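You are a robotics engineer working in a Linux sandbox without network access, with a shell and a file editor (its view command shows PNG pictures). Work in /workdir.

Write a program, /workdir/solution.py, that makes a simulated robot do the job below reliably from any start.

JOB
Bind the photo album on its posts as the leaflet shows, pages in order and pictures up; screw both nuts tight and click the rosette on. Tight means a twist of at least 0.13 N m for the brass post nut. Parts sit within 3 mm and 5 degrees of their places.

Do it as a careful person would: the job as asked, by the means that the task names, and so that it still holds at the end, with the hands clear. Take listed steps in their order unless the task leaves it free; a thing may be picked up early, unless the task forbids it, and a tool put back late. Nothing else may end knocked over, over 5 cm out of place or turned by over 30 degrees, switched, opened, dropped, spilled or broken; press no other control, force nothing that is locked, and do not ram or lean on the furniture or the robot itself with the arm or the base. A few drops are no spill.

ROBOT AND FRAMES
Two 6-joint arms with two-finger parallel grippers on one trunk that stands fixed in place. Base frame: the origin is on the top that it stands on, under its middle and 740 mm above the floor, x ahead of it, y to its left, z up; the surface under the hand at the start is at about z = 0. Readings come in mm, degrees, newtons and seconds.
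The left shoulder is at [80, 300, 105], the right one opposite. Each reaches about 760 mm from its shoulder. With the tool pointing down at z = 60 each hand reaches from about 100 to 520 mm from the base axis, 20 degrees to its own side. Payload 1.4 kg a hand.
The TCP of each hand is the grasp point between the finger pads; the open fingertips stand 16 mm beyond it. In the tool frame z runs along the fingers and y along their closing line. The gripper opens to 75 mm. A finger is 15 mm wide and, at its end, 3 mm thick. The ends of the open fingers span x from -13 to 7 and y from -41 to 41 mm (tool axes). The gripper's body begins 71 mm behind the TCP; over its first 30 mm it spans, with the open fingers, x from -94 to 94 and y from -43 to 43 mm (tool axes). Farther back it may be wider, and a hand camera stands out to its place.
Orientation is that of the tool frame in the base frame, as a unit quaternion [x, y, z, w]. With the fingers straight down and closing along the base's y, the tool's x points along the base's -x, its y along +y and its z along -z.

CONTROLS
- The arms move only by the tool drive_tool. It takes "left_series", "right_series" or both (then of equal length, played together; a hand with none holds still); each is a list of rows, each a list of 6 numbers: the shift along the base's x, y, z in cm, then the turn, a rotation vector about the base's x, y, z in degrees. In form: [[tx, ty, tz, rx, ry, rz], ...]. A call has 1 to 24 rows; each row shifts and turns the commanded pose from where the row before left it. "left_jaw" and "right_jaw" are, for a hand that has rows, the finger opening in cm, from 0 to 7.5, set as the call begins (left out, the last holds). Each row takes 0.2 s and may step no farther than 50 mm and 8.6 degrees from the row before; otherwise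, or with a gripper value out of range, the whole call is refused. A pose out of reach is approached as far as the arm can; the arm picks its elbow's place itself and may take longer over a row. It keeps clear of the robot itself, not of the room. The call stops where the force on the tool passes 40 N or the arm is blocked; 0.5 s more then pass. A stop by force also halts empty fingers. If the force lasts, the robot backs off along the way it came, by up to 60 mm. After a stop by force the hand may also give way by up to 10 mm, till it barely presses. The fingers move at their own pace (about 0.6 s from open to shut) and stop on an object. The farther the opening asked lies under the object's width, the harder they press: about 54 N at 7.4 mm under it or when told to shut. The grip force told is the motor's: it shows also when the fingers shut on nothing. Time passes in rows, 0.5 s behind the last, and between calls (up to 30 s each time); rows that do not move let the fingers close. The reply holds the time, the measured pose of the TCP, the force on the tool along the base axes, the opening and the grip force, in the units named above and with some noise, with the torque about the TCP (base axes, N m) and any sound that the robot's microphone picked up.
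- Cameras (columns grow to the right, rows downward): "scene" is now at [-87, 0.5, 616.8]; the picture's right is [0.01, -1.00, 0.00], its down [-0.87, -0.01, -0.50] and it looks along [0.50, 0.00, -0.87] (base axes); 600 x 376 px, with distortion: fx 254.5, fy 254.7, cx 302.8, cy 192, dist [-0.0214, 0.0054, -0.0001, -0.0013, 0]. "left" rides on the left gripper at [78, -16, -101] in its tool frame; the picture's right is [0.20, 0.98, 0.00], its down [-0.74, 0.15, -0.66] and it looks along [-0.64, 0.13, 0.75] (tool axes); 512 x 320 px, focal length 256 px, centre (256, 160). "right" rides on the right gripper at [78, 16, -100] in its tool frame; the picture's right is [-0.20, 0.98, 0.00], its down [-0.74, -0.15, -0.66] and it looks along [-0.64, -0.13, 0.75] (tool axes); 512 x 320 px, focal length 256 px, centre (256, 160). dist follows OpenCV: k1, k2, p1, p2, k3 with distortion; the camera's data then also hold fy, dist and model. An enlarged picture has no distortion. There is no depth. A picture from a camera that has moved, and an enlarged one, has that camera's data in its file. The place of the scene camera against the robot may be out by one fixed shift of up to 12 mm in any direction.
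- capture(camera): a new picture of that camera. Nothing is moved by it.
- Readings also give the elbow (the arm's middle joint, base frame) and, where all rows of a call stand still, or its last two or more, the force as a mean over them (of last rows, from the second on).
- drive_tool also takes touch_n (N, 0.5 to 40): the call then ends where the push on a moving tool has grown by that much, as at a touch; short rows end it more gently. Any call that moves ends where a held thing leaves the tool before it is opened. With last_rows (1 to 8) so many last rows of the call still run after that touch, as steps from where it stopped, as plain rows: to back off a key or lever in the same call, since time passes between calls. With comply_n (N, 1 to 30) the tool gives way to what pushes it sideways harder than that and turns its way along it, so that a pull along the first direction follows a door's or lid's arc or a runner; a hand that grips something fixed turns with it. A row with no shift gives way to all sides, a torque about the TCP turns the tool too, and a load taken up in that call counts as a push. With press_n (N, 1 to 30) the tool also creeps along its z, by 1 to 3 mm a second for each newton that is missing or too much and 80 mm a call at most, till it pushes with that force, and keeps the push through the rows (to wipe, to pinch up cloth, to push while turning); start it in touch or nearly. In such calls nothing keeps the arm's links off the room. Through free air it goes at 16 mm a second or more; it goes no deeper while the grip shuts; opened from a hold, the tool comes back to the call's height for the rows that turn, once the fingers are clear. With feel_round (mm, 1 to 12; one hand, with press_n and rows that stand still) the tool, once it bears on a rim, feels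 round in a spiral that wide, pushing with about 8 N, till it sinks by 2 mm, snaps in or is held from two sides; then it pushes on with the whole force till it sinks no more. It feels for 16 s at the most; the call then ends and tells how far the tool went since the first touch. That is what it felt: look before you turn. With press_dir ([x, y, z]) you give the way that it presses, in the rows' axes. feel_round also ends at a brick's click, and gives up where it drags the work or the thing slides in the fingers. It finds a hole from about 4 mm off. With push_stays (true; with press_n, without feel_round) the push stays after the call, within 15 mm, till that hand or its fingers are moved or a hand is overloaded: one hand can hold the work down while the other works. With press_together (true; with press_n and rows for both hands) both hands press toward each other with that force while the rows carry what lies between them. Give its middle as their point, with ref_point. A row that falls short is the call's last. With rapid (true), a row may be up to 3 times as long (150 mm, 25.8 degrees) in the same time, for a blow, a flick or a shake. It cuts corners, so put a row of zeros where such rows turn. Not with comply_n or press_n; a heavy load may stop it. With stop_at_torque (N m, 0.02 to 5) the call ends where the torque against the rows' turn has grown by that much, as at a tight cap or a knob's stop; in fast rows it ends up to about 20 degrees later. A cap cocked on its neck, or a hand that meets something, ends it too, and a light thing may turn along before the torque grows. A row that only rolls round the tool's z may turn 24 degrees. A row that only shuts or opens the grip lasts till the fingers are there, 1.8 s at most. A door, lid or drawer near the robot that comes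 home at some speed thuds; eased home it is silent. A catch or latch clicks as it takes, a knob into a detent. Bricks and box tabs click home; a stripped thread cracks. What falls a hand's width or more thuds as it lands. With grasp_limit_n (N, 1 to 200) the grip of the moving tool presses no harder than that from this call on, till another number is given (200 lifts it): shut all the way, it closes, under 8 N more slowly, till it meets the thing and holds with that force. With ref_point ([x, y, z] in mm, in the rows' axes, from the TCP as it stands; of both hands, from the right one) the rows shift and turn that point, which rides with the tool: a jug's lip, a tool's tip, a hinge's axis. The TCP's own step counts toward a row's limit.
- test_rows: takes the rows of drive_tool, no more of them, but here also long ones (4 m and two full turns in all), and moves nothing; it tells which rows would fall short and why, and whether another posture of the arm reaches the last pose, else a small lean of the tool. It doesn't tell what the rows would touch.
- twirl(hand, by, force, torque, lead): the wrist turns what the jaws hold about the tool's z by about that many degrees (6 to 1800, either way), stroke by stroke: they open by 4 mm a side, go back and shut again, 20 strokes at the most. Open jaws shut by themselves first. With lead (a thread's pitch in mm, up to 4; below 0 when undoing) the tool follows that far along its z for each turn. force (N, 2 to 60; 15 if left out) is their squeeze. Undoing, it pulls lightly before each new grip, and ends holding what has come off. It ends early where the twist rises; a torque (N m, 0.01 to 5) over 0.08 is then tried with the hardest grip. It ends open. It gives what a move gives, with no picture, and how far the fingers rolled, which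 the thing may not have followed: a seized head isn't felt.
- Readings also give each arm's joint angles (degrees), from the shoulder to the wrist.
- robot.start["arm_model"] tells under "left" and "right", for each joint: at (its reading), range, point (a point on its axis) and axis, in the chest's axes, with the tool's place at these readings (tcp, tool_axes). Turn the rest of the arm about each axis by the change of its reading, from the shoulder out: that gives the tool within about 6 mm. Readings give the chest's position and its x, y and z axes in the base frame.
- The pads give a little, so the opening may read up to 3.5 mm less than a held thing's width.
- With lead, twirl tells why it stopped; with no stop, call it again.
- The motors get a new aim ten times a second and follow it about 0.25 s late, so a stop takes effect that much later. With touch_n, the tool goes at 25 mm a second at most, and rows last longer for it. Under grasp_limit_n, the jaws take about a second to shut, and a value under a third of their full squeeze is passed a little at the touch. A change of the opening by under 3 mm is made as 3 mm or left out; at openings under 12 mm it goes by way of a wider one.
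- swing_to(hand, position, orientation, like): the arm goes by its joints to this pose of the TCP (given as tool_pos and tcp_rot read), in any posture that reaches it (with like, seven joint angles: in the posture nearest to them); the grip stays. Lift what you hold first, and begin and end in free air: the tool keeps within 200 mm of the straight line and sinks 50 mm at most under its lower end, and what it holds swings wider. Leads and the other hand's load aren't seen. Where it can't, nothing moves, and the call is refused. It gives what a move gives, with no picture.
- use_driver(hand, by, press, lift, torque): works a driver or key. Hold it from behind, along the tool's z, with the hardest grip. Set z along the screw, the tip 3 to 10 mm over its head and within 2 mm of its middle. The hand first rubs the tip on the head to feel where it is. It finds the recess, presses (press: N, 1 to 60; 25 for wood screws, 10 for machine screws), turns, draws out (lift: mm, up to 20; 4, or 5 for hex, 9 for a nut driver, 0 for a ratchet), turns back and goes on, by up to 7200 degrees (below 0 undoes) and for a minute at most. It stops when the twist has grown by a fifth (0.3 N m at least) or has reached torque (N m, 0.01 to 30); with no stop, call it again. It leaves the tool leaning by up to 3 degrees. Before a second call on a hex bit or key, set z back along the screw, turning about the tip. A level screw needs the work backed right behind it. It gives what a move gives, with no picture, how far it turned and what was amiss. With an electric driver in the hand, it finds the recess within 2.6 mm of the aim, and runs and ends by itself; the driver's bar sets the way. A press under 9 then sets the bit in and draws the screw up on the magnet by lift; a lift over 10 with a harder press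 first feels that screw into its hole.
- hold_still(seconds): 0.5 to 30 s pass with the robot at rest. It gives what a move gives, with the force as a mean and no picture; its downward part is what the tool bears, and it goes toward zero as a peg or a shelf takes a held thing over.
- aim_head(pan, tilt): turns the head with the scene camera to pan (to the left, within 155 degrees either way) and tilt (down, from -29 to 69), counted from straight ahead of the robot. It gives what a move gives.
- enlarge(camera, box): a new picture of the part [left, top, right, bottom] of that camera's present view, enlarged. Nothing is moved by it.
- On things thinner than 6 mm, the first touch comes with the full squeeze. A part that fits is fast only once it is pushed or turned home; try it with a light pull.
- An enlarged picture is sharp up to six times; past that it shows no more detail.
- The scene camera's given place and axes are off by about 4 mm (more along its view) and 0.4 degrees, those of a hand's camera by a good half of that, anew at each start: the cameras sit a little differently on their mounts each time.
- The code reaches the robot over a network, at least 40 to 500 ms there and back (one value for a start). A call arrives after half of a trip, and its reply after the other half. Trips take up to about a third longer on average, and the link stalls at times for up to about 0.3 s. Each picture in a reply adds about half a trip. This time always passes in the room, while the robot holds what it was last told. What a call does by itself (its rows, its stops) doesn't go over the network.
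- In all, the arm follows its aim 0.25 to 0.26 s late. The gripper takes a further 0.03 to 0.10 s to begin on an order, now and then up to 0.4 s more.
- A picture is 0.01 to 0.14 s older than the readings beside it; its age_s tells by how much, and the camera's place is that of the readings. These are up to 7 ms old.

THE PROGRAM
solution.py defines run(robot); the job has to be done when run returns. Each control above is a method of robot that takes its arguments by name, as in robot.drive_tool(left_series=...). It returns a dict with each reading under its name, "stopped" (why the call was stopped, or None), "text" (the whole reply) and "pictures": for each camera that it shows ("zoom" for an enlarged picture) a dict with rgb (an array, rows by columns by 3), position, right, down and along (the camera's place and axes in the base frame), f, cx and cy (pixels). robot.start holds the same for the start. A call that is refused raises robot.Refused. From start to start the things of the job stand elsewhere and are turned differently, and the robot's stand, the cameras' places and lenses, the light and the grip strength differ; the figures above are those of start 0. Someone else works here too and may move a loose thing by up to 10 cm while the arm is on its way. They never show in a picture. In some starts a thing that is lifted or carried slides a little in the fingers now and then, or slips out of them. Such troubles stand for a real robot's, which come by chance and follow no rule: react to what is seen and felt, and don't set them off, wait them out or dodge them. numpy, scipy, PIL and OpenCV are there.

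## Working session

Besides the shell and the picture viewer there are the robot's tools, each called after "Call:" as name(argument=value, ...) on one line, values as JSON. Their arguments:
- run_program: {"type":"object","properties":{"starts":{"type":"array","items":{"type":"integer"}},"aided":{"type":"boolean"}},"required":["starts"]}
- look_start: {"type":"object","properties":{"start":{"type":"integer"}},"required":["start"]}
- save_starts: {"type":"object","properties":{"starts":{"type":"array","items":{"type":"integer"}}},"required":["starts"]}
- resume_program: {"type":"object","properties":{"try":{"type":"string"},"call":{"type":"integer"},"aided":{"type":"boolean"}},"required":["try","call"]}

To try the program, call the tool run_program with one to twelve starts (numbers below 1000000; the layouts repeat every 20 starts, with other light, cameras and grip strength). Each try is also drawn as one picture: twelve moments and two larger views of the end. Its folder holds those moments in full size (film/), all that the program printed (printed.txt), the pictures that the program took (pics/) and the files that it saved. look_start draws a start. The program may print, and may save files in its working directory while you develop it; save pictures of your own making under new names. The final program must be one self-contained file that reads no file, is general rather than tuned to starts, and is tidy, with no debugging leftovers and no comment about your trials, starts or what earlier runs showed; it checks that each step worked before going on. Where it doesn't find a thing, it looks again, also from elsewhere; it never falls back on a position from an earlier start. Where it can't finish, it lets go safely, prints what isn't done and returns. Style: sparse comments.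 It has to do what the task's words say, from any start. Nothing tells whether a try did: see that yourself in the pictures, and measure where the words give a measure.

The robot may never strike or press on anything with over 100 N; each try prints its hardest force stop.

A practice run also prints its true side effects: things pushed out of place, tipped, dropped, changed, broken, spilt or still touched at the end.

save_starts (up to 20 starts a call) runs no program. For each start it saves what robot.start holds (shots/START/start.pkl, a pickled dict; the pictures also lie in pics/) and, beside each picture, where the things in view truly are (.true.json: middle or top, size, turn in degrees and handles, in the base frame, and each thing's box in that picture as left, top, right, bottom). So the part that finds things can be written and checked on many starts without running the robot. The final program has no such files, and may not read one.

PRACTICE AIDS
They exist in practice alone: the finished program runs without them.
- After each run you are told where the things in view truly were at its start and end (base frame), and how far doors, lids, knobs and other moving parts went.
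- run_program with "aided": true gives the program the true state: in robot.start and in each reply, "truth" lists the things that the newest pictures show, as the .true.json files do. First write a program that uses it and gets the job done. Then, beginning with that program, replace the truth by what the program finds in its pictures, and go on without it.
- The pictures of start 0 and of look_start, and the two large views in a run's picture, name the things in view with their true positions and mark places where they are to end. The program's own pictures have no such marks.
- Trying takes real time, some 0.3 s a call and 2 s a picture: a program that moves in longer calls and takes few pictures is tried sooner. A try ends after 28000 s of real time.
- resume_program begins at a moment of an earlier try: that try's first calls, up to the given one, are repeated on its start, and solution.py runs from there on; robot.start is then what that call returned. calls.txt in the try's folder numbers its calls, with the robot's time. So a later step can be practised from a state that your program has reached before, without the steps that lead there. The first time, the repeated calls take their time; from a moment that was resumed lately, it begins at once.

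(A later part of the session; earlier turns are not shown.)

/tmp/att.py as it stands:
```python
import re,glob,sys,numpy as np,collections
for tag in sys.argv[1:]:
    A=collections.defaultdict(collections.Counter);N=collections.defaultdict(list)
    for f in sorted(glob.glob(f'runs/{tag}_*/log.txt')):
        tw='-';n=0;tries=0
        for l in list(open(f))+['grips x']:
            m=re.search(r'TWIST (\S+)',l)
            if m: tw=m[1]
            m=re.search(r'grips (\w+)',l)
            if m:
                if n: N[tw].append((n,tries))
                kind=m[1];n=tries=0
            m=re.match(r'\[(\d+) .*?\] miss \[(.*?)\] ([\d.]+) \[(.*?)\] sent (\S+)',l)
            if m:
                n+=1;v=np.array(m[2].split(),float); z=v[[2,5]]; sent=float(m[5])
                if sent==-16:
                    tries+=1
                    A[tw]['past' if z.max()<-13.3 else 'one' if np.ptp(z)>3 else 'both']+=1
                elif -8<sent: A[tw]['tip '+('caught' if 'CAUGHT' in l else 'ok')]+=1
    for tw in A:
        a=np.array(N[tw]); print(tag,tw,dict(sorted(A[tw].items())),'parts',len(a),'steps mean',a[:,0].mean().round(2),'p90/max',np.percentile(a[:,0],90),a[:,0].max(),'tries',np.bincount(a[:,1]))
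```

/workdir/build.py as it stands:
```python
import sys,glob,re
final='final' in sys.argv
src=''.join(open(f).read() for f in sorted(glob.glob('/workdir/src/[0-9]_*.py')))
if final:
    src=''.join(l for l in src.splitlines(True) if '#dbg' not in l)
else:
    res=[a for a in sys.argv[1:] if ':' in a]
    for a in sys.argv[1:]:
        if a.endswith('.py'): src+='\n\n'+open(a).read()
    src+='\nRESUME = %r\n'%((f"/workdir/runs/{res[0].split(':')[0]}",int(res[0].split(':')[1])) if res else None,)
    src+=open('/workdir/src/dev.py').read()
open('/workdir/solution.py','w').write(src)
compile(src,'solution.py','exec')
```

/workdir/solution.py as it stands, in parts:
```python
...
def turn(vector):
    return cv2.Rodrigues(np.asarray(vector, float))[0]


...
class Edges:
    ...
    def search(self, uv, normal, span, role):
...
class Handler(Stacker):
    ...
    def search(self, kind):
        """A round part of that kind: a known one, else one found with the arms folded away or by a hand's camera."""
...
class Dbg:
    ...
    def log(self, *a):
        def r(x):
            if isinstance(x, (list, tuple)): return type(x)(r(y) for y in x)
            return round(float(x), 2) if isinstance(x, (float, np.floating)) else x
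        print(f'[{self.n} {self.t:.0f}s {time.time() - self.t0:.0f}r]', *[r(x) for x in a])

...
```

Call:
run_program(starts=[294,296,299,288,289,290,291,223,225,229,233,244])

```text
start 294: the program ran to its end; ended at 802 s after 588 calls; force stops 0; side effects: none; picture: runs/073_start294/film.png
truly, at the start (base frame, mm): blue album page middle [341.0, 332.0, 23.0], turned -90.0 degrees; brown spacer strip middle [255.0, -58.0, 21.0], turned -90.0 degrees; yellow album page middle [515.0, -58.0, 23.0], turned -90.0 degrees; brown spacer strip middle [305.0, -58.0, 21.0], turned -90.0 degrees; pink album page middle [515.0, 332.0, 23.0], turned -90.0 degrees; brown spacer strip middle [355.0, -58.0, 21.0], turned -90.0 degrees; green album page middle [254.0, 332.0, 23.0], turned -90.0 degrees; brown spacer strip middle [455.0, 137.0, 21.0], turned -90.0 degrees; orange album page middle [428.0, -58.0, 23.0], turned -90.0 degrees; brown spacer strip middle [505.0, 137.0, 21.0], turned -90.0 degrees; teal front cover middle [428.0, 332.0, 24.0], turned -90.0 degrees; brass post nut middle [168.0, 292.0, 7.0], turned 41.0 degrees; brass post nut middle [250.0, 234.0, 16.0], turned -1.0 degrees; red rosette stud middle [115.0, 108.0, 6.0], turned 70.0 degrees; letter w block middle [418.0, -307.0, 21.0], turned -91.0 degrees; letter t block middle [344.0, -307.0, 21.0], turned -87.0 degrees
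truly, at the end (base frame, mm): blue album page middle [350.0, 137.0, 17.0], turned -90.0 degrees; brown spacer strip middle [371.0, 137.0, 19.0], turned -90.0 degrees; yellow album page middle [351.0, 137.0, 24.0], turned -90.0 degrees; brown spacer strip middle [370.0, 137.0, 26.0], turned -90.0 degrees; pink album page middle [349.0, 137.0, 31.0], turned -90.0 degrees; brown spacer strip middle [369.0, 137.0, 33.0], turned -90.0 degrees; green album page middle [351.0, 137.0, 38.0], turned -90.0 degrees; brown spacer strip middle [371.0, 137.0, 40.0], turned -90.0 degrees; orange album page middle [350.0, 137.0, 45.0], turned -90.0 degrees; brown spacer strip middle [371.0, 136.0, 47.0], turned -90.0 degrees; teal front cover middle [350.0, 137.0, 54.0], turned -90.0 degrees; brass post nut middle [168.0, 292.0, 7.0], turned 41.0 degrees; brass post nut middle [250.0, 234.0, 16.0], turned -1.0 degrees; red rosette stud middle [115.0, 108.0, 6.0], turned 70.0 degrees; letter o block middle [270.0, -307.0, 21.0], turned -96.0 degrees; letter t block middle [344.0, -307.0, 21.0], turned -87.0 degrees
8  -0.89 -0.71 -0.38] [(261, 0.74), (152, 0.56)]
[583 789s 1218r] SAVED 583
[583 789s 1218r] SAVED 583
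[583 789s 1218r] SAVED 583
The album is bound.
 real 1224s

start 296: the program ran to its end; ended at 614 s after 634 calls; force stops 0; side effects: none; picture: runs/073_start296/film.png
truly, at the start (base frame, mm): blue album page middle [341.0, 282.0, 23.0], turned -90.0 degrees; brown spacer strip middle [255.0, -108.0, 21.0], turned -90.0 degrees; yellow album page middle [515.0, -108.0, 23.0], turned -90.0 degrees; brown spacer strip middle [305.0, -108.0, 21.0], turned -90.0 degrees; pink album page middle [515.0, 282.0, 23.0], turned -90.0 degrees; brown spacer strip middle [355.0, -108.0, 21.0], turned -90.0 degrees; green album page middle [254.0, 282.0, 23.0], turned -90.0 degrees; brown spacer strip middle [455.0, 87.0, 21.0], turned -90.0 degrees; orange album page middle [428.0, -108.0, 23.0], turned -90.0 degrees; brown spacer strip middle [505.0, 87.0, 21.0], turned -90.0 degrees; teal front cover middle [428.0, 282.0, 24.0], turned -90.0 degrees; brass post nut middle [405.0, 99.0, 16.0], turned 71.0 degrees; brass post nut middle [201.0, 14.0, 16.0], turned 161.0 degrees; red rosette stud middle [82.0, 62.0, 6.0], turned -62.0 degrees; letter e block middle [418.0, -282.0, 21.0], turned -93.0 degrees; heart block middle [344.0, -282.0, 21.0], turned -89.0 degrees
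truly, at the end (base frame, mm): blue album page middle [350.0, 86.0, 17.0], turned -90.0 degrees; brown spacer strip middle [369.0, 87.0, 19.0], turned -90.0 degrees; yellow album page middle [349.0, 86.0, 24.0], turned -90.0 degrees; brown spacer strip middle [370.0, 87.0, 26.0], turned -90.0 degrees; pink album page middle [350.0, 87.0, 31.0], turned -90.0 degrees; brown spacer strip middle [370.0, 87.0, 33.0], turned -90.0 degrees; green album page middle [350.0, 87.0, 38.0], turned -90.0 degrees; brown spacer strip middle [369.0, 87.0, 40.0], turned -90.0 degrees; orange album page middle [349.0, 87.0, 45.0], turned -90.0 degrees; brown spacer strip middle [369.0, 87.0, 47.0], turned -90.0 degrees; teal front cover middle [349.0, 86.0, 54.0], turned -90.0 degrees; brass post nut middle [405.0, 99.0, 16.0], turned 71.0 degrees; brass post nut middle [201.0, 14.0, 16.0], turned 161.0 degrees; red rosette stud middle [82.0, 62.0, 6.0], turned -62.0 degrees; letter o block middle [270.0, -357.0, 21.0], turned -96.0 degrees; red ribbon spool middle [254.0, 439.0, 32.0], turned 0.0 degrees
 3.03 -1.69 -0.04  0.01] [(214, 0.48), (118, 0.44)]
[629 603s 886r] SAVED 629
[629 603s 886r] SAVED 629
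[629 603s 886r] SAVED 629
The album is bound.
 real 891s

start 299: the program ran to its end; ended at 593 s after 516 calls; force stops 0; side effects: none; picture: runs/073_start299/film.png
truly, at the start (base frame, mm): blue album page middle [291.0, 332.0, 23.0], turned -90.0 degrees; brown spacer strip middle [205.0, -58.0, 21.0], turned -90.0 degrees; yellow album page middle [465.0, -58.0, 23.0], turned -90.0 degrees; brown spacer strip middle [255.0, -58.0, 21.0], turned -90.0 degrees; pink album page middle [465.0, 332.0, 23.0], turned -90.0 degrees; brown spacer strip middle [305.0, -58.0, 21.0], turned -90.0 degrees; green album page middle [204.0, 332.0, 23.0], turned -90.0 degrees; brown spacer strip middle [405.0, 137.0, 21.0], turned -90.0 degrees; orange album page middle [378.0, -58.0, 23.0], turned -90.0 degrees; brown spacer strip middle [455.0, 137.0, 21.0], turned -90.0 degrees; teal front cover middle [378.0, 332.0, 24.0], turned -90.0 degrees; brass post nut middle [244.0, 171.0, 16.0], turned -116.0 degrees; brass post nut middle [490.0, 120.0, 16.0], turned 123.0 degrees; red rosette stud middle [158.0, -92.0, 15.0], turned -63.0 degrees; letter w block middle [368.0, -307.0, 21.0], turned -91.0 degrees; letter n block middle [442.0, -307.0, 21.0], turned -95.0 degrees
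truly, at the end (base frame, mm): blue album page middle [300.0, 137.0, 17.0], turned -90.0 degrees; brown spacer strip middle [320.0, 137.0, 19.0], turned -90.0 degrees; yellow album page middle [300.0, 137.0, 24.0], turned -90.0 degrees; brown spacer strip middle [320.0, 137.0, 26.0], turned -90.0 degrees; pink album page middle [300.0, 137.0, 31.0], turned -90.0 degrees; brown spacer strip middle [320.0, 137.0, 33.0], turned -90.0 degrees; green album page middle [299.0, 137.0, 38.0], turned -90.0 degrees; brown spacer strip middle [319.0, 137.0, 40.0], turned -90.0 degrees; orange album page middle [300.0, 137.0, 45.0], turned -90.0 degrees; brown spacer strip middle [320.0, 137.0, 47.0], turned -90.0 degrees; teal front cover middle [300.0, 138.0, 54.0], turned -90.0 degrees; brass post nut middle [244.0, 171.0, 16.0], turned -116.0 degrees; brass post nut middle [490.0, 120.0, 16.0], turned 123.0 degrees; red rosette stud middle [158.0, -92.0, 15.0], turned -63.0 degrees; letter t block middle [294.0, -307.0, 21.0], turned -87.0 degrees; letter o block middle [220.0, -307.0, 21.0], turned -96.0 degrees
  2.5  -1.35 -0.9  -0.52] [(278, 0.79), (99, 0.37)]
[512 582s 777r] SAVED 512
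[512 582s 777r] SAVED 512
[512 582s 777r] SAVED 512
The album is bound.
 real 782s

start 288: the program ran to its end; ended at 576 s after 580 calls; force stops 0; side effects: none; picture: runs/073_start288/film.png
truly, at the start (base frame, mm): blue album page middle [291.0, 332.0, 23.0], turned -90.0 degrees; brown spacer strip middle [205.0, -58.0, 21.0], turned -90.0 degrees; yellow album page middle [465.0, -58.0, 23.0], turned -90.0 degrees; brown spacer strip middle [255.0, -58.0, 21.0], turned -90.0 degrees; pink album page middle [465.0, 332.0, 23.0], turned -90.0 degrees; brown spacer strip middle [305.0, -58.0, 21.0], turned -90.0 degrees; green album page middle [204.0, 332.0, 23.0], turned -90.0 degrees; brown spacer strip middle [405.0, 137.0, 21.0], turned -90.0 degrees; orange album page middle [378.0, -58.0, 23.0], turned -90.0 degrees; brown spacer strip middle [455.0, 137.0, 21.0], turned -90.0 degrees; teal front cover middle [378.0, 332.0, 24.0], turned -90.0 degrees; brass post nut middle [235.0, 187.0, 16.0], turned 126.0 degrees; brass post nut middle [98.0, 20.0, 7.0], turned 13.0 degrees; red rosette stud middle [151.0, 46.0, 15.0], turned -76.0 degrees; letter w block middle [368.0, -307.0, 21.0], turned -91.0 degrees; letter n block middle [442.0, -307.0, 21.0], turned -95.0 degrees
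truly, at the end (base frame, mm): blue album page middle [299.0, 137.0, 17.0], turned -90.0 degrees; brown spacer strip middle [320.0, 137.0, 19.0], turned -90.0 degrees; yellow album page middle [299.0, 138.0, 24.0], turned -90.0 degrees; brown spacer strip middle [320.0, 138.0, 26.0], turned -90.0 degrees; pink album page middle [299.0, 138.0, 31.0], turned -90.0 degrees; brown spacer strip middle [319.0, 138.0, 33.0], turned -90.0 degrees; green album page middle [300.0, 138.0, 38.0], turned -90.0 degrees; brown spacer strip middle [320.0, 138.0, 40.0], turned -90.0 degrees; orange album page middle [300.0, 138.0, 45.0], turned -90.0 degrees; brown spacer strip middle [320.0, 138.0, 47.0], turned -90.0 degrees; teal front cover middle [300.0, 137.0, 54.0], turned -90.0 degrees; brass post nut middle [235.0, 187.0, 16.0], turned 126.0 degrees; brass post nut middle [98.0, 20.0, 7.0], turned 13.0 degrees; red rosette stud middle [151.0, 46.0, 15.0], turned -76.0 degrees; letter t block middle [294.0, -307.0, 21.0], turned -87.0 degrees; letter o block middle [220.0, -307.0, 21.0], turned -96.0 degrees
  8.12 -4.69 -2.9   0.14] [(110, 0.25), (28, 0.11)]
[576 566s 777r] SAVED 576
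[576 566s 777r] SAVED 576
[576 566s 777r] SAVED 576
The album is bound.
 real 783s

start 289: the program ran to its end; ended at 699 s after 579 calls; force stops 0; side effects: none; picture: runs/073_start289/film.png
truly, at the start (base frame, mm): blue album page middle [291.0, 332.0, 23.0], turned -90.0 degrees; brown spacer strip middle [205.0, -58.0, 21.0], turned -90.0 degrees; yellow album page middle [465.0, -58.0, 23.0], turned -90.0 degrees; brown spacer strip middle [255.0, -58.0, 21.0], turned -90.0 degrees; pink album page middle [465.0, 332.0, 23.0], turned -90.0 degrees; brown spacer strip middle [305.0, -58.0, 21.0], turned -90.0 degrees; green album page middle [204.0, 332.0, 23.0], turned -90.0 degrees; brown spacer strip middle [405.0, 137.0, 21.0], turned -90.0 degrees; orange album page middle [378.0, -58.0, 23.0], turned -90.0 degrees; brown spacer strip middle [455.0, 137.0, 21.0], turned -90.0 degrees; teal front cover middle [378.0, 332.0, 24.0], turned -90.0 degrees; brass post nut middle [162.0, 134.0, 16.0], turned 23.0 degrees; brass post nut middle [231.0, 200.0, 16.0], turned -19.0 degrees; red rosette stud middle [365.0, 198.0, 15.0], turned 31.0 degrees; letter w block middle [368.0, -307.0, 21.0], turned -91.0 degrees; letter n block middle [442.0, -307.0, 21.0], turned -95.0 degrees
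truly, at the end (base frame, mm): blue album page middle [300.0, 138.0, 17.0], turned -90.0 degrees; brown spacer strip middle [320.0, 137.0, 19.0], turned -90.0 degrees; yellow album page middle [300.0, 137.0, 24.0], turned -90.0 degrees; brown spacer strip middle [320.0, 137.0, 26.0], turned -90.0 degrees; pink album page middle [300.0, 137.0, 31.0], turned -90.0 degrees; brown spacer strip middle [320.0, 138.0, 33.0], turned -90.0 degrees; green album page middle [300.0, 137.0, 38.0], turned -90.0 degrees; brown spacer strip middle [320.0, 138.0, 40.0], turned -90.0 degrees; orange album page middle [299.0, 138.0, 45.0], turned -90.0 degrees; brown spacer strip middle [319.0, 138.0, 47.0], turned -90.0 degrees; teal front cover middle [300.0, 138.0, 54.0], turned -90.0 degrees; brass post nut middle [162.0, 134.0, 16.0], turned 23.0 degrees; brass post nut middle [231.0, 200.0, 16.0], turned -19.0 degrees; red rosette stud middle [365.0, 198.0, 15.0], turned 31.0 degrees; letter t block middle [294.0, -307.0, 21.0], turned -87.0 degrees; letter o block middle [220.0, -307.0, 21.0], turned -96.0 degrees
.5  -1.1  -2.98 -0.43] [(194, 0.55), (92, 0.34)]
[575 688s 1003r] SAVED 575
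[575 688s 1003r] SAVED 575
[575 688s 1003r] SAVED 575
The album is bound.
 real 1009s

start 290: the program ran to its end; ended at 760 s after 599 calls; force stops 0; side effects: none; picture: runs/073_start290/film.png
truly, at the start (base frame, mm): blue album page middle [341.0, 482.0, 23.0], turned -90.0 degrees; brown spacer strip middle [255.0, 92.0, 21.0], turned -90.0 degrees; yellow album page middle [515.0, 92.0, 23.0], turned -90.0 degrees; brown spacer strip middle [305.0, 92.0, 21.0], turned -90.0 degrees; pink album page middle [515.0, 482.0, 23.0], turned -90.0 degrees; brown spacer strip middle [355.0, 92.0, 21.0], turned -90.0 degrees; green album page middle [254.0, 482.0, 23.0], turned -90.0 degrees; brown spacer strip middle [455.0, 287.0, 21.0], turned -90.0 degrees; orange album page middle [428.0, 92.0, 23.0], turned -90.0 degrees; brown spacer strip middle [505.0, 287.0, 21.0], turned -90.0 degrees; teal front cover middle [428.0, 482.0, 24.0], turned -90.0 degrees; brass post nut middle [74.0, 446.0, 7.0], turned -21.0 degrees; brass post nut middle [298.0, 345.0, 16.0], turned -178.0 degrees; red rosette stud middle [291.0, 289.0, 15.0], turned 30.0 degrees; iron chase middle [350.0, -317.0, 17.0], turned -90.0 degrees; green project board middle [380.0, -317.0, 9.0], turned -90.0 degrees
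truly, at the end (base frame, mm): blue album page middle [349.0, 288.0, 17.0], turned -90.0 degrees; brown spacer strip middle [369.0, 287.0, 19.0], turned -90.0 degrees; yellow album page middle [349.0, 287.0, 24.0], turned -90.0 degrees; brown spacer strip middle [369.0, 288.0, 26.0], turned -90.0 degrees; pink album page middle [349.0, 288.0, 31.0], turned -90.0 degrees; brown spacer strip middle [369.0, 288.0, 33.0], turned -90.0 degrees; green album page middle [349.0, 288.0, 38.0], turned -90.0 degrees; brown spacer strip middle [370.0, 288.0, 40.0], turned -90.0 degrees; orange album page middle [349.0, 288.0, 45.0], turned -90.0 degrees; brown spacer strip middle [369.0, 288.0, 47.0], turned -90.0 degrees; teal front cover middle [350.0, 289.0, 54.0], turned -90.0 degrees; brass post nut middle [298.0, 345.0, 16.0], turned -178.0 degrees; red rosette stud middle [291.0, 289.0, 15.0], turned 30.0 degrees; iron chase middle [350.0, -317.0, 17.0], turned -90.0 degrees; teal back cover middle [350.0, 288.0, 37.0], turned -90.0 degrees; green project board middle [380.0, -317.0, 9.0], turned -90.0 degrees
.14 -0.39 -9.2  -0.58] [(154, 0.47), (97, 0.35)]
[594 747s 1009r] SAVED 594
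[594 747s 1009r] SAVED 594
[594 747s 1009r] SAVED 594
The album is bound.
 real 1015s

start 291: the program ran to its end; ended at 587 s after 598 calls; force stops 0; side effects: none; picture: runs/073_start291/film.png
truly, at the start (base frame, mm): blue album page middle [341.0, 282.0, 23.0], turned -90.0 degrees; brown spacer strip middle [255.0, -108.0, 21.0], turned -90.0 degrees; yellow album page middle [515.0, -108.0, 23.0], turned -90.0 degrees; brown spacer strip middle [305.0, -108.0, 21.0], turned -90.0 degrees; pink album page middle [515.0, 282.0, 23.0], turned -90.0 degrees; brown spacer strip middle [355.0, -108.0, 21.0], turned -90.0 degrees; green album page middle [254.0, 282.0, 23.0], turned -90.0 degrees; brown spacer strip middle [455.0, 87.0, 21.0], turned -90.0 degrees; orange album page middle [428.0, -108.0, 23.0], turned -90.0 degrees; brown spacer strip middle [505.0, 87.0, 21.0], turned -90.0 degrees; teal front cover middle [428.0, 282.0, 24.0], turned -90.0 degrees; brass post nut middle [187.0, -126.0, 10.0], turned 91.0 degrees; brass post nut middle [277.0, 97.0, 16.0], turned -40.0 degrees; red rosette stud middle [410.0, 146.0, 15.0], turned -8.0 degrees; letter e block middle [418.0, -282.0, 21.0], turned -93.0 degrees; heart block middle [344.0, -282.0, 21.0], turned -89.0 degrees
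truly, at the end (base frame, mm): blue album page middle [350.0, 88.0, 17.0], turned -90.0 degrees; brown spacer strip middle [370.0, 88.0, 19.0], turned -90.0 degrees; yellow album page middle [350.0, 88.0, 24.0], turned -90.0 degrees; brown spacer strip middle [369.0, 88.0, 26.0], turned -90.0 degrees; pink album page middle [349.0, 88.0, 31.0], turned -90.0 degrees; brown spacer strip middle [369.0, 88.0, 33.0], turned -90.0 degrees; green album page middle [349.0, 88.0, 38.0], turned -90.0 degrees; brown spacer strip middle [369.0, 87.0, 40.0], turned -90.0 degrees; orange album page middle [349.0, 88.0, 45.0], turned -90.0 degrees; brown spacer strip middle [369.0, 88.0, 47.0], turned -90.0 degrees; teal front cover middle [349.0, 89.0, 54.0], turned -90.0 degrees; brass post nut middle [187.0, -126.0, 10.0], turned 91.0 degrees; brass post nut middle [277.0, 97.0, 16.0], turned -40.0 degrees; red rosette stud middle [410.0, 146.0, 15.0], turned -8.0 degrees; letter o block middle [270.0, -357.0, 21.0], turned -96.0 degrees; red ribbon spool middle [254.0, 439.0, 32.0], turned 0.0 degrees
  7.8  -4.65 -5.83 -0.52] [(104, 0.27), (39, 0.15)]
[593 575s 943r] SAVED 593
[593 575s 943r] SAVED 593
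[593 575s 943r] SAVED 593
The album is bound.
 real 949s

start 223: the program ran to its end; ended at 626 s after 611 calls; force stops 0; side effects: none; picture: runs/073_start223/film.png
truly, at the start (base frame, mm): blue album page middle [341.0, 282.0, 23.0], turned -90.0 degrees; brown spacer strip middle [255.0, -108.0, 21.0], turned -90.0 degrees; yellow album page middle [515.0, -108.0, 23.0], turned -90.0 degrees; brown spacer strip middle [305.0, -108.0, 21.0], turned -90.0 degrees; pink album page middle [515.0, 282.0, 23.0], turned -90.0 degrees; brown spacer strip middle [355.0, -108.0, 21.0], turned -90.0 degrees; green album page middle [254.0, 282.0, 23.0], turned -90.0 degrees; brown spacer strip middle [455.0, 87.0, 21.0], turned -90.0 degrees; orange album page middle [428.0, -108.0, 23.0], turned -90.0 degrees; brown spacer strip middle [505.0, 87.0, 21.0], turned -90.0 degrees; teal front cover middle [428.0, 282.0, 24.0], turned -90.0 degrees; brass post nut middle [217.0, 35.0, 16.0], turned -146.0 degrees; brass post nut middle [218.0, -8.0, 16.0], turned 121.0 degrees; red rosette stud middle [132.0, 161.0, 6.0], turned 73.0 degrees; letter e block middle [418.0, -282.0, 21.0], turned -93.0 degrees; heart block middle [344.0, -282.0, 21.0], turned -89.0 degrees
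truly, at the end (base frame, mm): blue album page middle [350.0, 88.0, 17.0], turned -90.0 degrees; brown spacer strip middle [370.0, 88.0, 19.0], turned -90.0 degrees; yellow album page middle [350.0, 87.0, 24.0], turned -90.0 degrees; brown spacer strip middle [370.0, 87.0, 26.0], turned -90.0 degrees; pink album page middle [350.0, 87.0, 31.0], turned -90.0 degrees; brown spacer strip middle [370.0, 87.0, 33.0], turned -90.0 degrees; green album page middle [350.0, 87.0, 38.0], turned -90.0 degrees; brown spacer strip middle [370.0, 87.0, 40.0], turned -90.0 degrees; orange album page middle [349.0, 87.0, 45.0], turned -90.0 degrees; brown spacer strip middle [370.0, 87.0, 47.0], turned -90.0 degrees; teal front cover middle [349.0, 87.0, 54.0], turned -90.0 degrees; brass post nut middle [217.0, 35.0, 16.0], turned -146.0 degrees; brass post nut middle [218.0, -8.0, 16.0], turned 121.0 degrees; red rosette stud middle [132.0, 161.0, 6.0], turned 73.0 degrees; letter o block middle [270.0, -357.0, 21.0], turned -96.0 degrees; red ribbon spool middle [254.0, 439.0, 32.0], turned 0.0 degrees
.57 -2.47  0.19 -0.11] [(166, 0.45), (94, 0.36)]
[606 614s 1017r] SAVED 606
[606 614s 1017r] SAVED 606
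[606 614s 1017r] SAVED 606
The album is bound.
 real 1022s

start 225: the program ran to its end; ended at 788 s after 579 calls; force stops 0; side effects: none; picture: runs/073_start225/film.png
truly, at the start (base frame, mm): blue album page middle [341.0, 282.0, 23.0], turned -90.0 degrees; brown spacer strip middle [255.0, -108.0, 21.0], turned -90.0 degrees; yellow album page middle [515.0, -108.0, 23.0], turned -90.0 degrees; brown spacer strip middle [305.0, -108.0, 21.0], turned -90.0 degrees; pink album page middle [515.0, 282.0, 23.0], turned -90.0 degrees; brown spacer strip middle [355.0, -108.0, 21.0], turned -90.0 degrees; green album page middle [254.0, 282.0, 23.0], turned -90.0 degrees; brown spacer strip middle [455.0, 87.0, 21.0], turned -90.0 degrees; orange album page middle [428.0, -108.0, 23.0], turned -90.0 degrees; brown spacer strip middle [505.0, 87.0, 21.0], turned -90.0 degrees; teal front cover middle [428.0, 282.0, 24.0], turned -90.0 degrees; brass post nut middle [123.0, -18.0, 7.0], turned 163.0 degrees; brass post nut middle [147.0, 60.0, 7.0], turned 19.0 degrees; red rosette stud middle [236.0, 22.0, 15.0], turned 78.0 degrees; letter e block middle [418.0, -282.0, 21.0], turned -93.0 degrees; heart block middle [344.0, -282.0, 21.0], turned -89.0 degrees
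truly, at the end (base frame, mm): blue album page middle [350.0, 87.0, 17.0], turned -90.0 degrees; brown spacer strip middle [370.0, 88.0, 19.0], turned -90.0 degrees; yellow album page middle [350.0, 88.0, 24.0], turned -90.0 degrees; brown spacer strip middle [369.0, 88.0, 26.0], turned -90.0 degrees; pink album page middle [350.0, 88.0, 31.0], turned -90.0 degrees; brown spacer strip middle [369.0, 87.0, 33.0], turned -90.0 degrees; green album page middle [349.0, 88.0, 38.0], turned -90.0 degrees; brown spacer strip middle [369.0, 87.0, 40.0], turned -90.0 degrees; orange album page middle [349.0, 87.0, 45.0], turned -90.0 degrees; brown spacer strip middle [369.0, 87.0, 47.0], turned -90.0 degrees; teal front cover middle [350.0, 88.0, 54.0], turned -90.0 degrees; brass post nut middle [123.0, -18.0, 7.0], turned 163.0 degrees; brass post nut middle [147.0, 60.0, 7.0], turned 19.0 degrees; red rosette stud middle [236.0, 22.0, 15.0], turned 78.0 degrees; letter o block middle [270.0, -357.0, 21.0], turned -96.0 degrees; red ribbon spool middle [254.0, 439.0, 32.0], turned 0.0 degrees
  4.33 -2.63 -3.28 -0.91] [(166, 0.41), (86, 0.32)]
[574 774s 909r] SAVED 574
[574 774s 909r] SAVED 574
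[574 774s 909r] SAVED 574
The album is bound.
 real 915s

start 229: the program ran to its end; ended at 704 s after 583 calls; force stops 0; side effects: none; picture: runs/073_start229/film.png
truly, at the start (base frame, mm): blue album page middle [291.0, 332.0, 23.0], turned -90.0 degrees; brown spacer strip middle [205.0, -58.0, 21.0], turned -90.0 degrees; yellow album page middle [465.0, -58.0, 23.0], turned -90.0 degrees; brown spacer strip middle [255.0, -58.0, 21.0], turned -90.0 degrees; pink album page middle [465.0, 332.0, 23.0], turned -90.0 degrees; brown spacer strip middle [305.0, -58.0, 21.0], turned -90.0 degrees; green album page middle [204.0, 332.0, 23.0], turned -90.0 degrees; brown spacer strip middle [405.0, 137.0, 21.0], turned -90.0 degrees; orange album page middle [378.0, -58.0, 23.0], turned -90.0 degrees; brown spacer strip middle [455.0, 137.0, 21.0], turned -90.0 degrees; teal front cover middle [378.0, 332.0, 24.0], turned -90.0 degrees; brass post nut middle [162.0, 134.0, 16.0], turned 23.0 degrees; brass post nut middle [231.0, 200.0, 16.0], turned -19.0 degrees; red rosette stud middle [365.0, 198.0, 15.0], turned 31.0 degrees; letter w block middle [368.0, -307.0, 21.0], turned -91.0 degrees; letter n block middle [442.0, -307.0, 21.0], turned -95.0 degrees
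truly, at the end (base frame, mm): blue album page middle [300.0, 137.0, 17.0], turned -90.0 degrees; brown spacer strip middle [320.0, 137.0, 19.0], turned -90.0 degrees; yellow album page middle [300.0, 138.0, 24.0], turned -90.0 degrees; brown spacer strip middle [319.0, 137.0, 26.0], turned -90.0 degrees; pink album page middle [300.0, 138.0, 31.0], turned -90.0 degrees; brown spacer strip middle [319.0, 138.0, 33.0], turned -90.0 degrees; green album page middle [300.0, 138.0, 38.0], turned -90.0 degrees; brown spacer strip middle [320.0, 138.0, 40.0], turned -90.0 degrees; orange album page middle [300.0, 138.0, 45.0], turned -90.0 degrees; brown spacer strip middle [320.0, 138.0, 47.0], turned -90.0 degrees; teal front cover middle [300.0, 137.0, 54.0], turned -90.0 degrees; brass post nut middle [162.0, 134.0, 16.0], turned 23.0 degrees; brass post nut middle [231.0, 200.0, 16.0], turned -19.0 degrees; red rosette stud middle [365.0, 198.0, 15.0], turned 31.0 degrees; letter t block middle [294.0, -307.0, 21.0], turned -87.0 degrees; letter o block middle [220.0, -307.0, 21.0], turned -96.0 degrees
5  5.04 -2.29 -6.57 -1.09] [(210, 0.53), (80, 0.3)]
[579 693s 888r] SAVED 579
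[579 693s 888r] SAVED 579
[579 693s 888r] SAVED 579
The album is bound.
 real 893s

start 233: the program ran to its end; ended at 582 s after 556 calls; force stops 0; side effects: none; picture: runs/073_start233/film.png
truly, at the start (base frame, mm): blue album page middle [341.0, 282.0, 23.0], turned -90.0 degrees; brown spacer strip middle [255.0, -108.0, 21.0], turned -90.0 degrees; yellow album page middle [515.0, -108.0, 23.0], turned -90.0 degrees; brown spacer strip middle [305.0, -108.0, 21.0], turned -90.0 degrees; pink album page middle [515.0, 282.0, 23.0], turned -90.0 degrees; brown spacer strip middle [355.0, -108.0, 21.0], turned -90.0 degrees; green album page middle [254.0, 282.0, 23.0], turned -90.0 degrees; brown spacer strip middle [455.0, 87.0, 21.0], turned -90.0 degrees; orange album page middle [428.0, -108.0, 23.0], turned -90.0 degrees; brown spacer strip middle [505.0, 87.0, 21.0], turned -90.0 degrees; teal front cover middle [428.0, 282.0, 24.0], turned -90.0 degrees; brass post nut middle [272.0, 76.0, 16.0], turned 33.0 degrees; brass post nut middle [177.0, 243.0, 7.0], turned -30.0 degrees; red rosette stud middle [75.0, -105.0, 6.0], turned 173.0 degrees; letter e block middle [418.0, -282.0, 21.0], turned -93.0 degrees; heart block middle [344.0, -282.0, 21.0], turned -89.0 degrees
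truly, at the end (base frame, mm): blue album page middle [349.0, 86.0, 17.0], turned -90.0 degrees; brown spacer strip middle [369.0, 86.0, 19.0], turned -90.0 degrees; yellow album page middle [350.0, 86.0, 24.0], turned -90.0 degrees; brown spacer strip middle [369.0, 86.0, 26.0], turned -90.0 degrees; pink album page middle [349.0, 87.0, 31.0], turned -90.0 degrees; brown spacer strip middle [369.0, 86.0, 33.0], turned -90.0 degrees; green album page middle [350.0, 86.0, 38.0], turned -90.0 degrees; brown spacer strip middle [369.0, 86.0, 40.0], turned -90.0 degrees; orange album page middle [349.0, 87.0, 45.0], turned -90.0 degrees; brown spacer strip middle [369.0, 86.0, 47.0], turned -90.0 degrees; teal front cover middle [350.0, 86.0, 54.0], turned -90.0 degrees; brass post nut middle [272.0, 76.0, 16.0], turned 33.0 degrees; brass post nut middle [177.0, 243.0, 7.0], turned -30.0 degrees; red rosette stud middle [75.0, -105.0, 6.0], turned 173.0 degrees; red ribbon spool middle [254.0, 439.0, 32.0], turned 0.0 degrees; letter o block middle [270.0, -357.0, 21.0], turned -96.0 degrees
  3.39 -0.6  -7.86 -0.25] [(162, 0.46), (70, 0.26)]
[551 570s 726r] SAVED 551
[551 570s 726r] SAVED 551
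[551 570s 726r] SAVED 551
The album is bound.
 real 731s

start 244: the program ran to its end; ended at 658 s after 560 calls; force stops 0; side effects: none; picture: runs/073_start244/film.png
truly, at the start (base frame, mm): blue album page middle [341.0, 282.0, 23.0], turned -90.0 degrees; brown spacer strip middle [255.0, -108.0, 21.0], turned -90.0 degrees; yellow album page middle [515.0, -108.0, 23.0], turned -90.0 degrees; brown spacer strip middle [305.0, -108.0, 21.0], turned -90.0 degrees; pink album page middle [515.0, 282.0, 23.0], turned -90.0 degrees; brown spacer strip middle [355.0, -108.0, 21.0], turned -90.0 degrees; green album page middle [254.0, 282.0, 23.0], turned -90.0 degrees; brown spacer strip middle [455.0, 87.0, 21.0], turned -90.0 degrees; orange album page middle [428.0, -108.0, 23.0], turned -90.0 degrees; brown spacer strip middle [505.0, 87.0, 21.0], turned -90.0 degrees; teal front cover middle [428.0, 282.0, 24.0], turned -90.0 degrees; brass post nut middle [139.0, -68.0, 7.0], turned -41.0 degrees; brass post nut middle [202.0, -13.0, 16.0], turned 118.0 degrees; red rosette stud middle [195.0, 83.0, 13.0], turned 104.0 degrees; letter e block middle [418.0, -282.0, 21.0], turned -93.0 degrees; heart block middle [344.0, -282.0, 21.0], turned -89.0 degrees
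truly, at the end (base frame, mm): blue album page middle [350.0, 87.0, 17.0], turned -90.0 degrees; brown spacer strip middle [369.0, 88.0, 19.0], turned -90.0 degrees; yellow album page middle [350.0, 87.0, 24.0], turned -90.0 degrees; brown spacer strip middle [370.0, 87.0, 26.0], turned -90.0 degrees; pink album page middle [350.0, 88.0, 31.0], turned -90.0 degrees; brown spacer strip middle [370.0, 87.0, 33.0], turned -90.0 degrees; green album page middle [350.0, 87.0, 38.0], turned -90.0 degrees; brown spacer strip middle [370.0, 87.0, 40.0], turned -90.0 degrees; orange album page middle [349.0, 88.0, 45.0], turned -90.0 degrees; brown spacer strip middle [370.0, 88.0, 47.0], turned -90.0 degrees; teal front cover middle [350.0, 87.0, 54.0], turned -90.0 degrees; brass post nut middle [139.0, -68.0, 7.0], turned -41.0 degrees; brass post nut middle [202.0, -13.0, 16.0], turned 118.0 degrees; red rosette stud middle [195.0, 83.0, 13.0], turned 103.0 degrees; red ribbon spool middle [254.0, 439.0, 32.0], turned 0.0 degrees; letter o block middle [270.0, -357.0, 21.0], turned -96.0 degrees
  4.53 -3.   -0.75 -0.25] [(211, 0.46), (97, 0.36)]
[555 646s 808r] SAVED 555
[555 646s 808r] SAVED 555
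[555 646s 808r] SAVED 555
The album is bound.
 real 814s
```

```bash
cd /workdir && diff -r /tmp/src_bak15 src; python3 /tmp/att.py 072 073; grep -h "^Trouble\|^While" runs/073_*/log.txt | sort | uniq -c; grep -c "tamp" runs/073_*/log.txt | grep -v ":0"; grep -c "meet the other" runs/073_*/log.txt | grep -v ":0"; python3 - <<'E'
import re,glob,numpy as np
for tag in ('072','073'):
    H=[];W=[];runs=[];turn=[]
    for f in sorted(glob.glob(f'runs/{tag}_*/log.txt')):
        acc=None
        for l in list(open(f))+['grips x']:
            if re.search(r'grips (\w+)',l):
                if acc is not None: turn.append(abs(acc))
                acc=0
            m=re.search(r'   track \[(.*?)\] \[\((\d+), ([\d.]+)\), \((\d+), ([\d.]+)\)\]',l)
            if m:
                H.append(float(m[3]));W.append(float(m[5])); last=np.array(m[1].split(),float)
            if re.search(r'\] miss ',l): acc+=last[3]
    print(tag,'head',np.percentile(H,[0,1,5]).round(2),'watch',np.percentile(W,[0,1,5]).round(2),'summed turn in fingers',np.percentile(turn,[50,90,97,100]).round(1))
E
```

```text
diff -r /tmp/src_bak15/3_arm.py src/3_arm.py
276c276,277
<         detour = np.c_[swing * np.cos(angle), swing * np.sin(angle), 6.5 * (quick - t), np.zeros((22, 3))]
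---
>         yaw = TWIST[0] * width * np.sin(8 * np.pi * t) / 100
>         detour = np.c_[swing * np.cos(angle), swing * np.sin(angle), 6.5 * (quick - t), 0 * t, 0 * t, yaw]
diff -r /tmp/src_bak15/5_flat.py src/5_flat.py
162c162
<         """Measures the held part with both watching cameras, and corrects the hand's pose by it."""
---
>         """Measures the held part with both watching cameras. A shift is put down to the arm, a turn to the grip."""
170c170,171
<                 arm.fix = thing.T @ inv(arm.T @ self.hold) @ arm.fix
---
>                 arm.fix = shift(*between(arm.T @ self.hold, thing.T)[:3]) @ arm.fix
>                 self.hold = inv(arm.T) @ thing.T
191c192
<             lag = 0 if aim is None or z.min() > POST_TOP + 0.5 else z.mean() - aim
---
>             lag = 0 if aim is None or z.min() > POST_TOP + 0.5 else max(z.mean(), z.max() - 1) - aim
208c209
<                 height = z.mean() if on else POST_TOP + (6 if off > 2 or z.max() > POST_TOP + 10 else 2.5)
---
>                 height = z.max() if on else POST_TOP + (6 if off > 2 or z.max() > POST_TOP + 10 else 2.5)
072 - {'both': 83, 'one': 26, 'past': 112, 'tip caught': 10, 'tip ok': 132} parts 132 steps mean 9.05 p90/max 13.0 20 tries [ 0 75 42  9  2  0  1  3]
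073 1.0 {'both': 19, 'one': 3, 'past': 67, 'tip caught': 6, 'tip ok': 67} parts 67 steps mean 7.85 p90/max 10.399999999999999 14 tries [ 0 50 15  0  1  1]
073 0.0 {'both': 46, 'one': 12, 'past': 62, 'tip caught': 4, 'tip ok': 65} parts 65 steps mean 9.15 p90/max 14.600000000000001 19 tries [ 0 33 20  8  1  1  0  2]
      1 Trouble with the cover part: the cover part slipped out of the fingers.
072 head [0.11 0.57 0.72] watch [0.17 0.37 0.75] summed turn in fingers [ 0.6  6.8 16.1 26.7]
073 head [0.37 0.59 0.76] watch [0.36 0.51 0.77] summed turn in fingers [0.4 2.2 4.3 8.2]
```

```bash
cd /workdir && f=$(grep -l "^Trouble" runs/073_*/log.txt); echo $f; n=$(grep -n "^Trouble" $f | cut -d: -f1); sed -n "$((n-9)),$((n+14))p" $f | cut -c1-190 | grep -v "^    \|cam "; sed -n "$((n+14)),\$p" $f | grep "astray\|grips\|gripped\|Trouble" | cut -c1-140
```

```text
runs/073_start223/log.txt
[509 495s 629r] locate left 0 (0, 0.0)
[509 495s 629r] locate left 4 (11, 0.31)
[509 495s 629r] refind cover [-0.83  0.57  0.46 -0.03 -0.04 -0.02] (192, 0.98) [1.0, 1.0]
[511 496s 631r] locate left 0 (0, 0.0)
[511 496s 631r] locate left 4 (0, 0.0)
[511 496s 631r] refind cover [-0.1  -1.23  0.33  0.05 -0.07 -0.21] (239, 1.0) [1.0, 1.0]
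[515 501s 633r] at grip [ 1.05 -0.4   0.3  -0.19  0.05 -0.31] [-1.4  0.7 -0.4]
[516 502s 635r] gripped cover 55.1 [-1.1  0.4  0.5]
[517 504s 637r]    reply left stopped in row 4 (left hand): the held thing left the tool; the commanded pose is now the measured one {'stopped in row 4 (left hand)': 'the held thing left the
Trouble with the cover part: the cover part slipped out of the fingers.
[518 505s 638r] TROUBLE next_part(kind))
  File "solution.py", line 1340, in pick
  File "solution.py", line 881, in move
  File "solution.py", line 804, in reach
  File "solution.py", line 797, in drive
<run_path>.Trouble: the cover part slipped out of the fingers

[524 517s 644r] SAVED 524
[528 523s 648r] astray cover [430.31 278.8   19.  ] -0.79 0.0 []
[528 523s 649r] grips cover left -8.39 [-0.    1.75 15.  ] 90.0 0.0 75
[540 544s 663r] gripped cover 55.1 [-0.3 -0.5  1.1]
```

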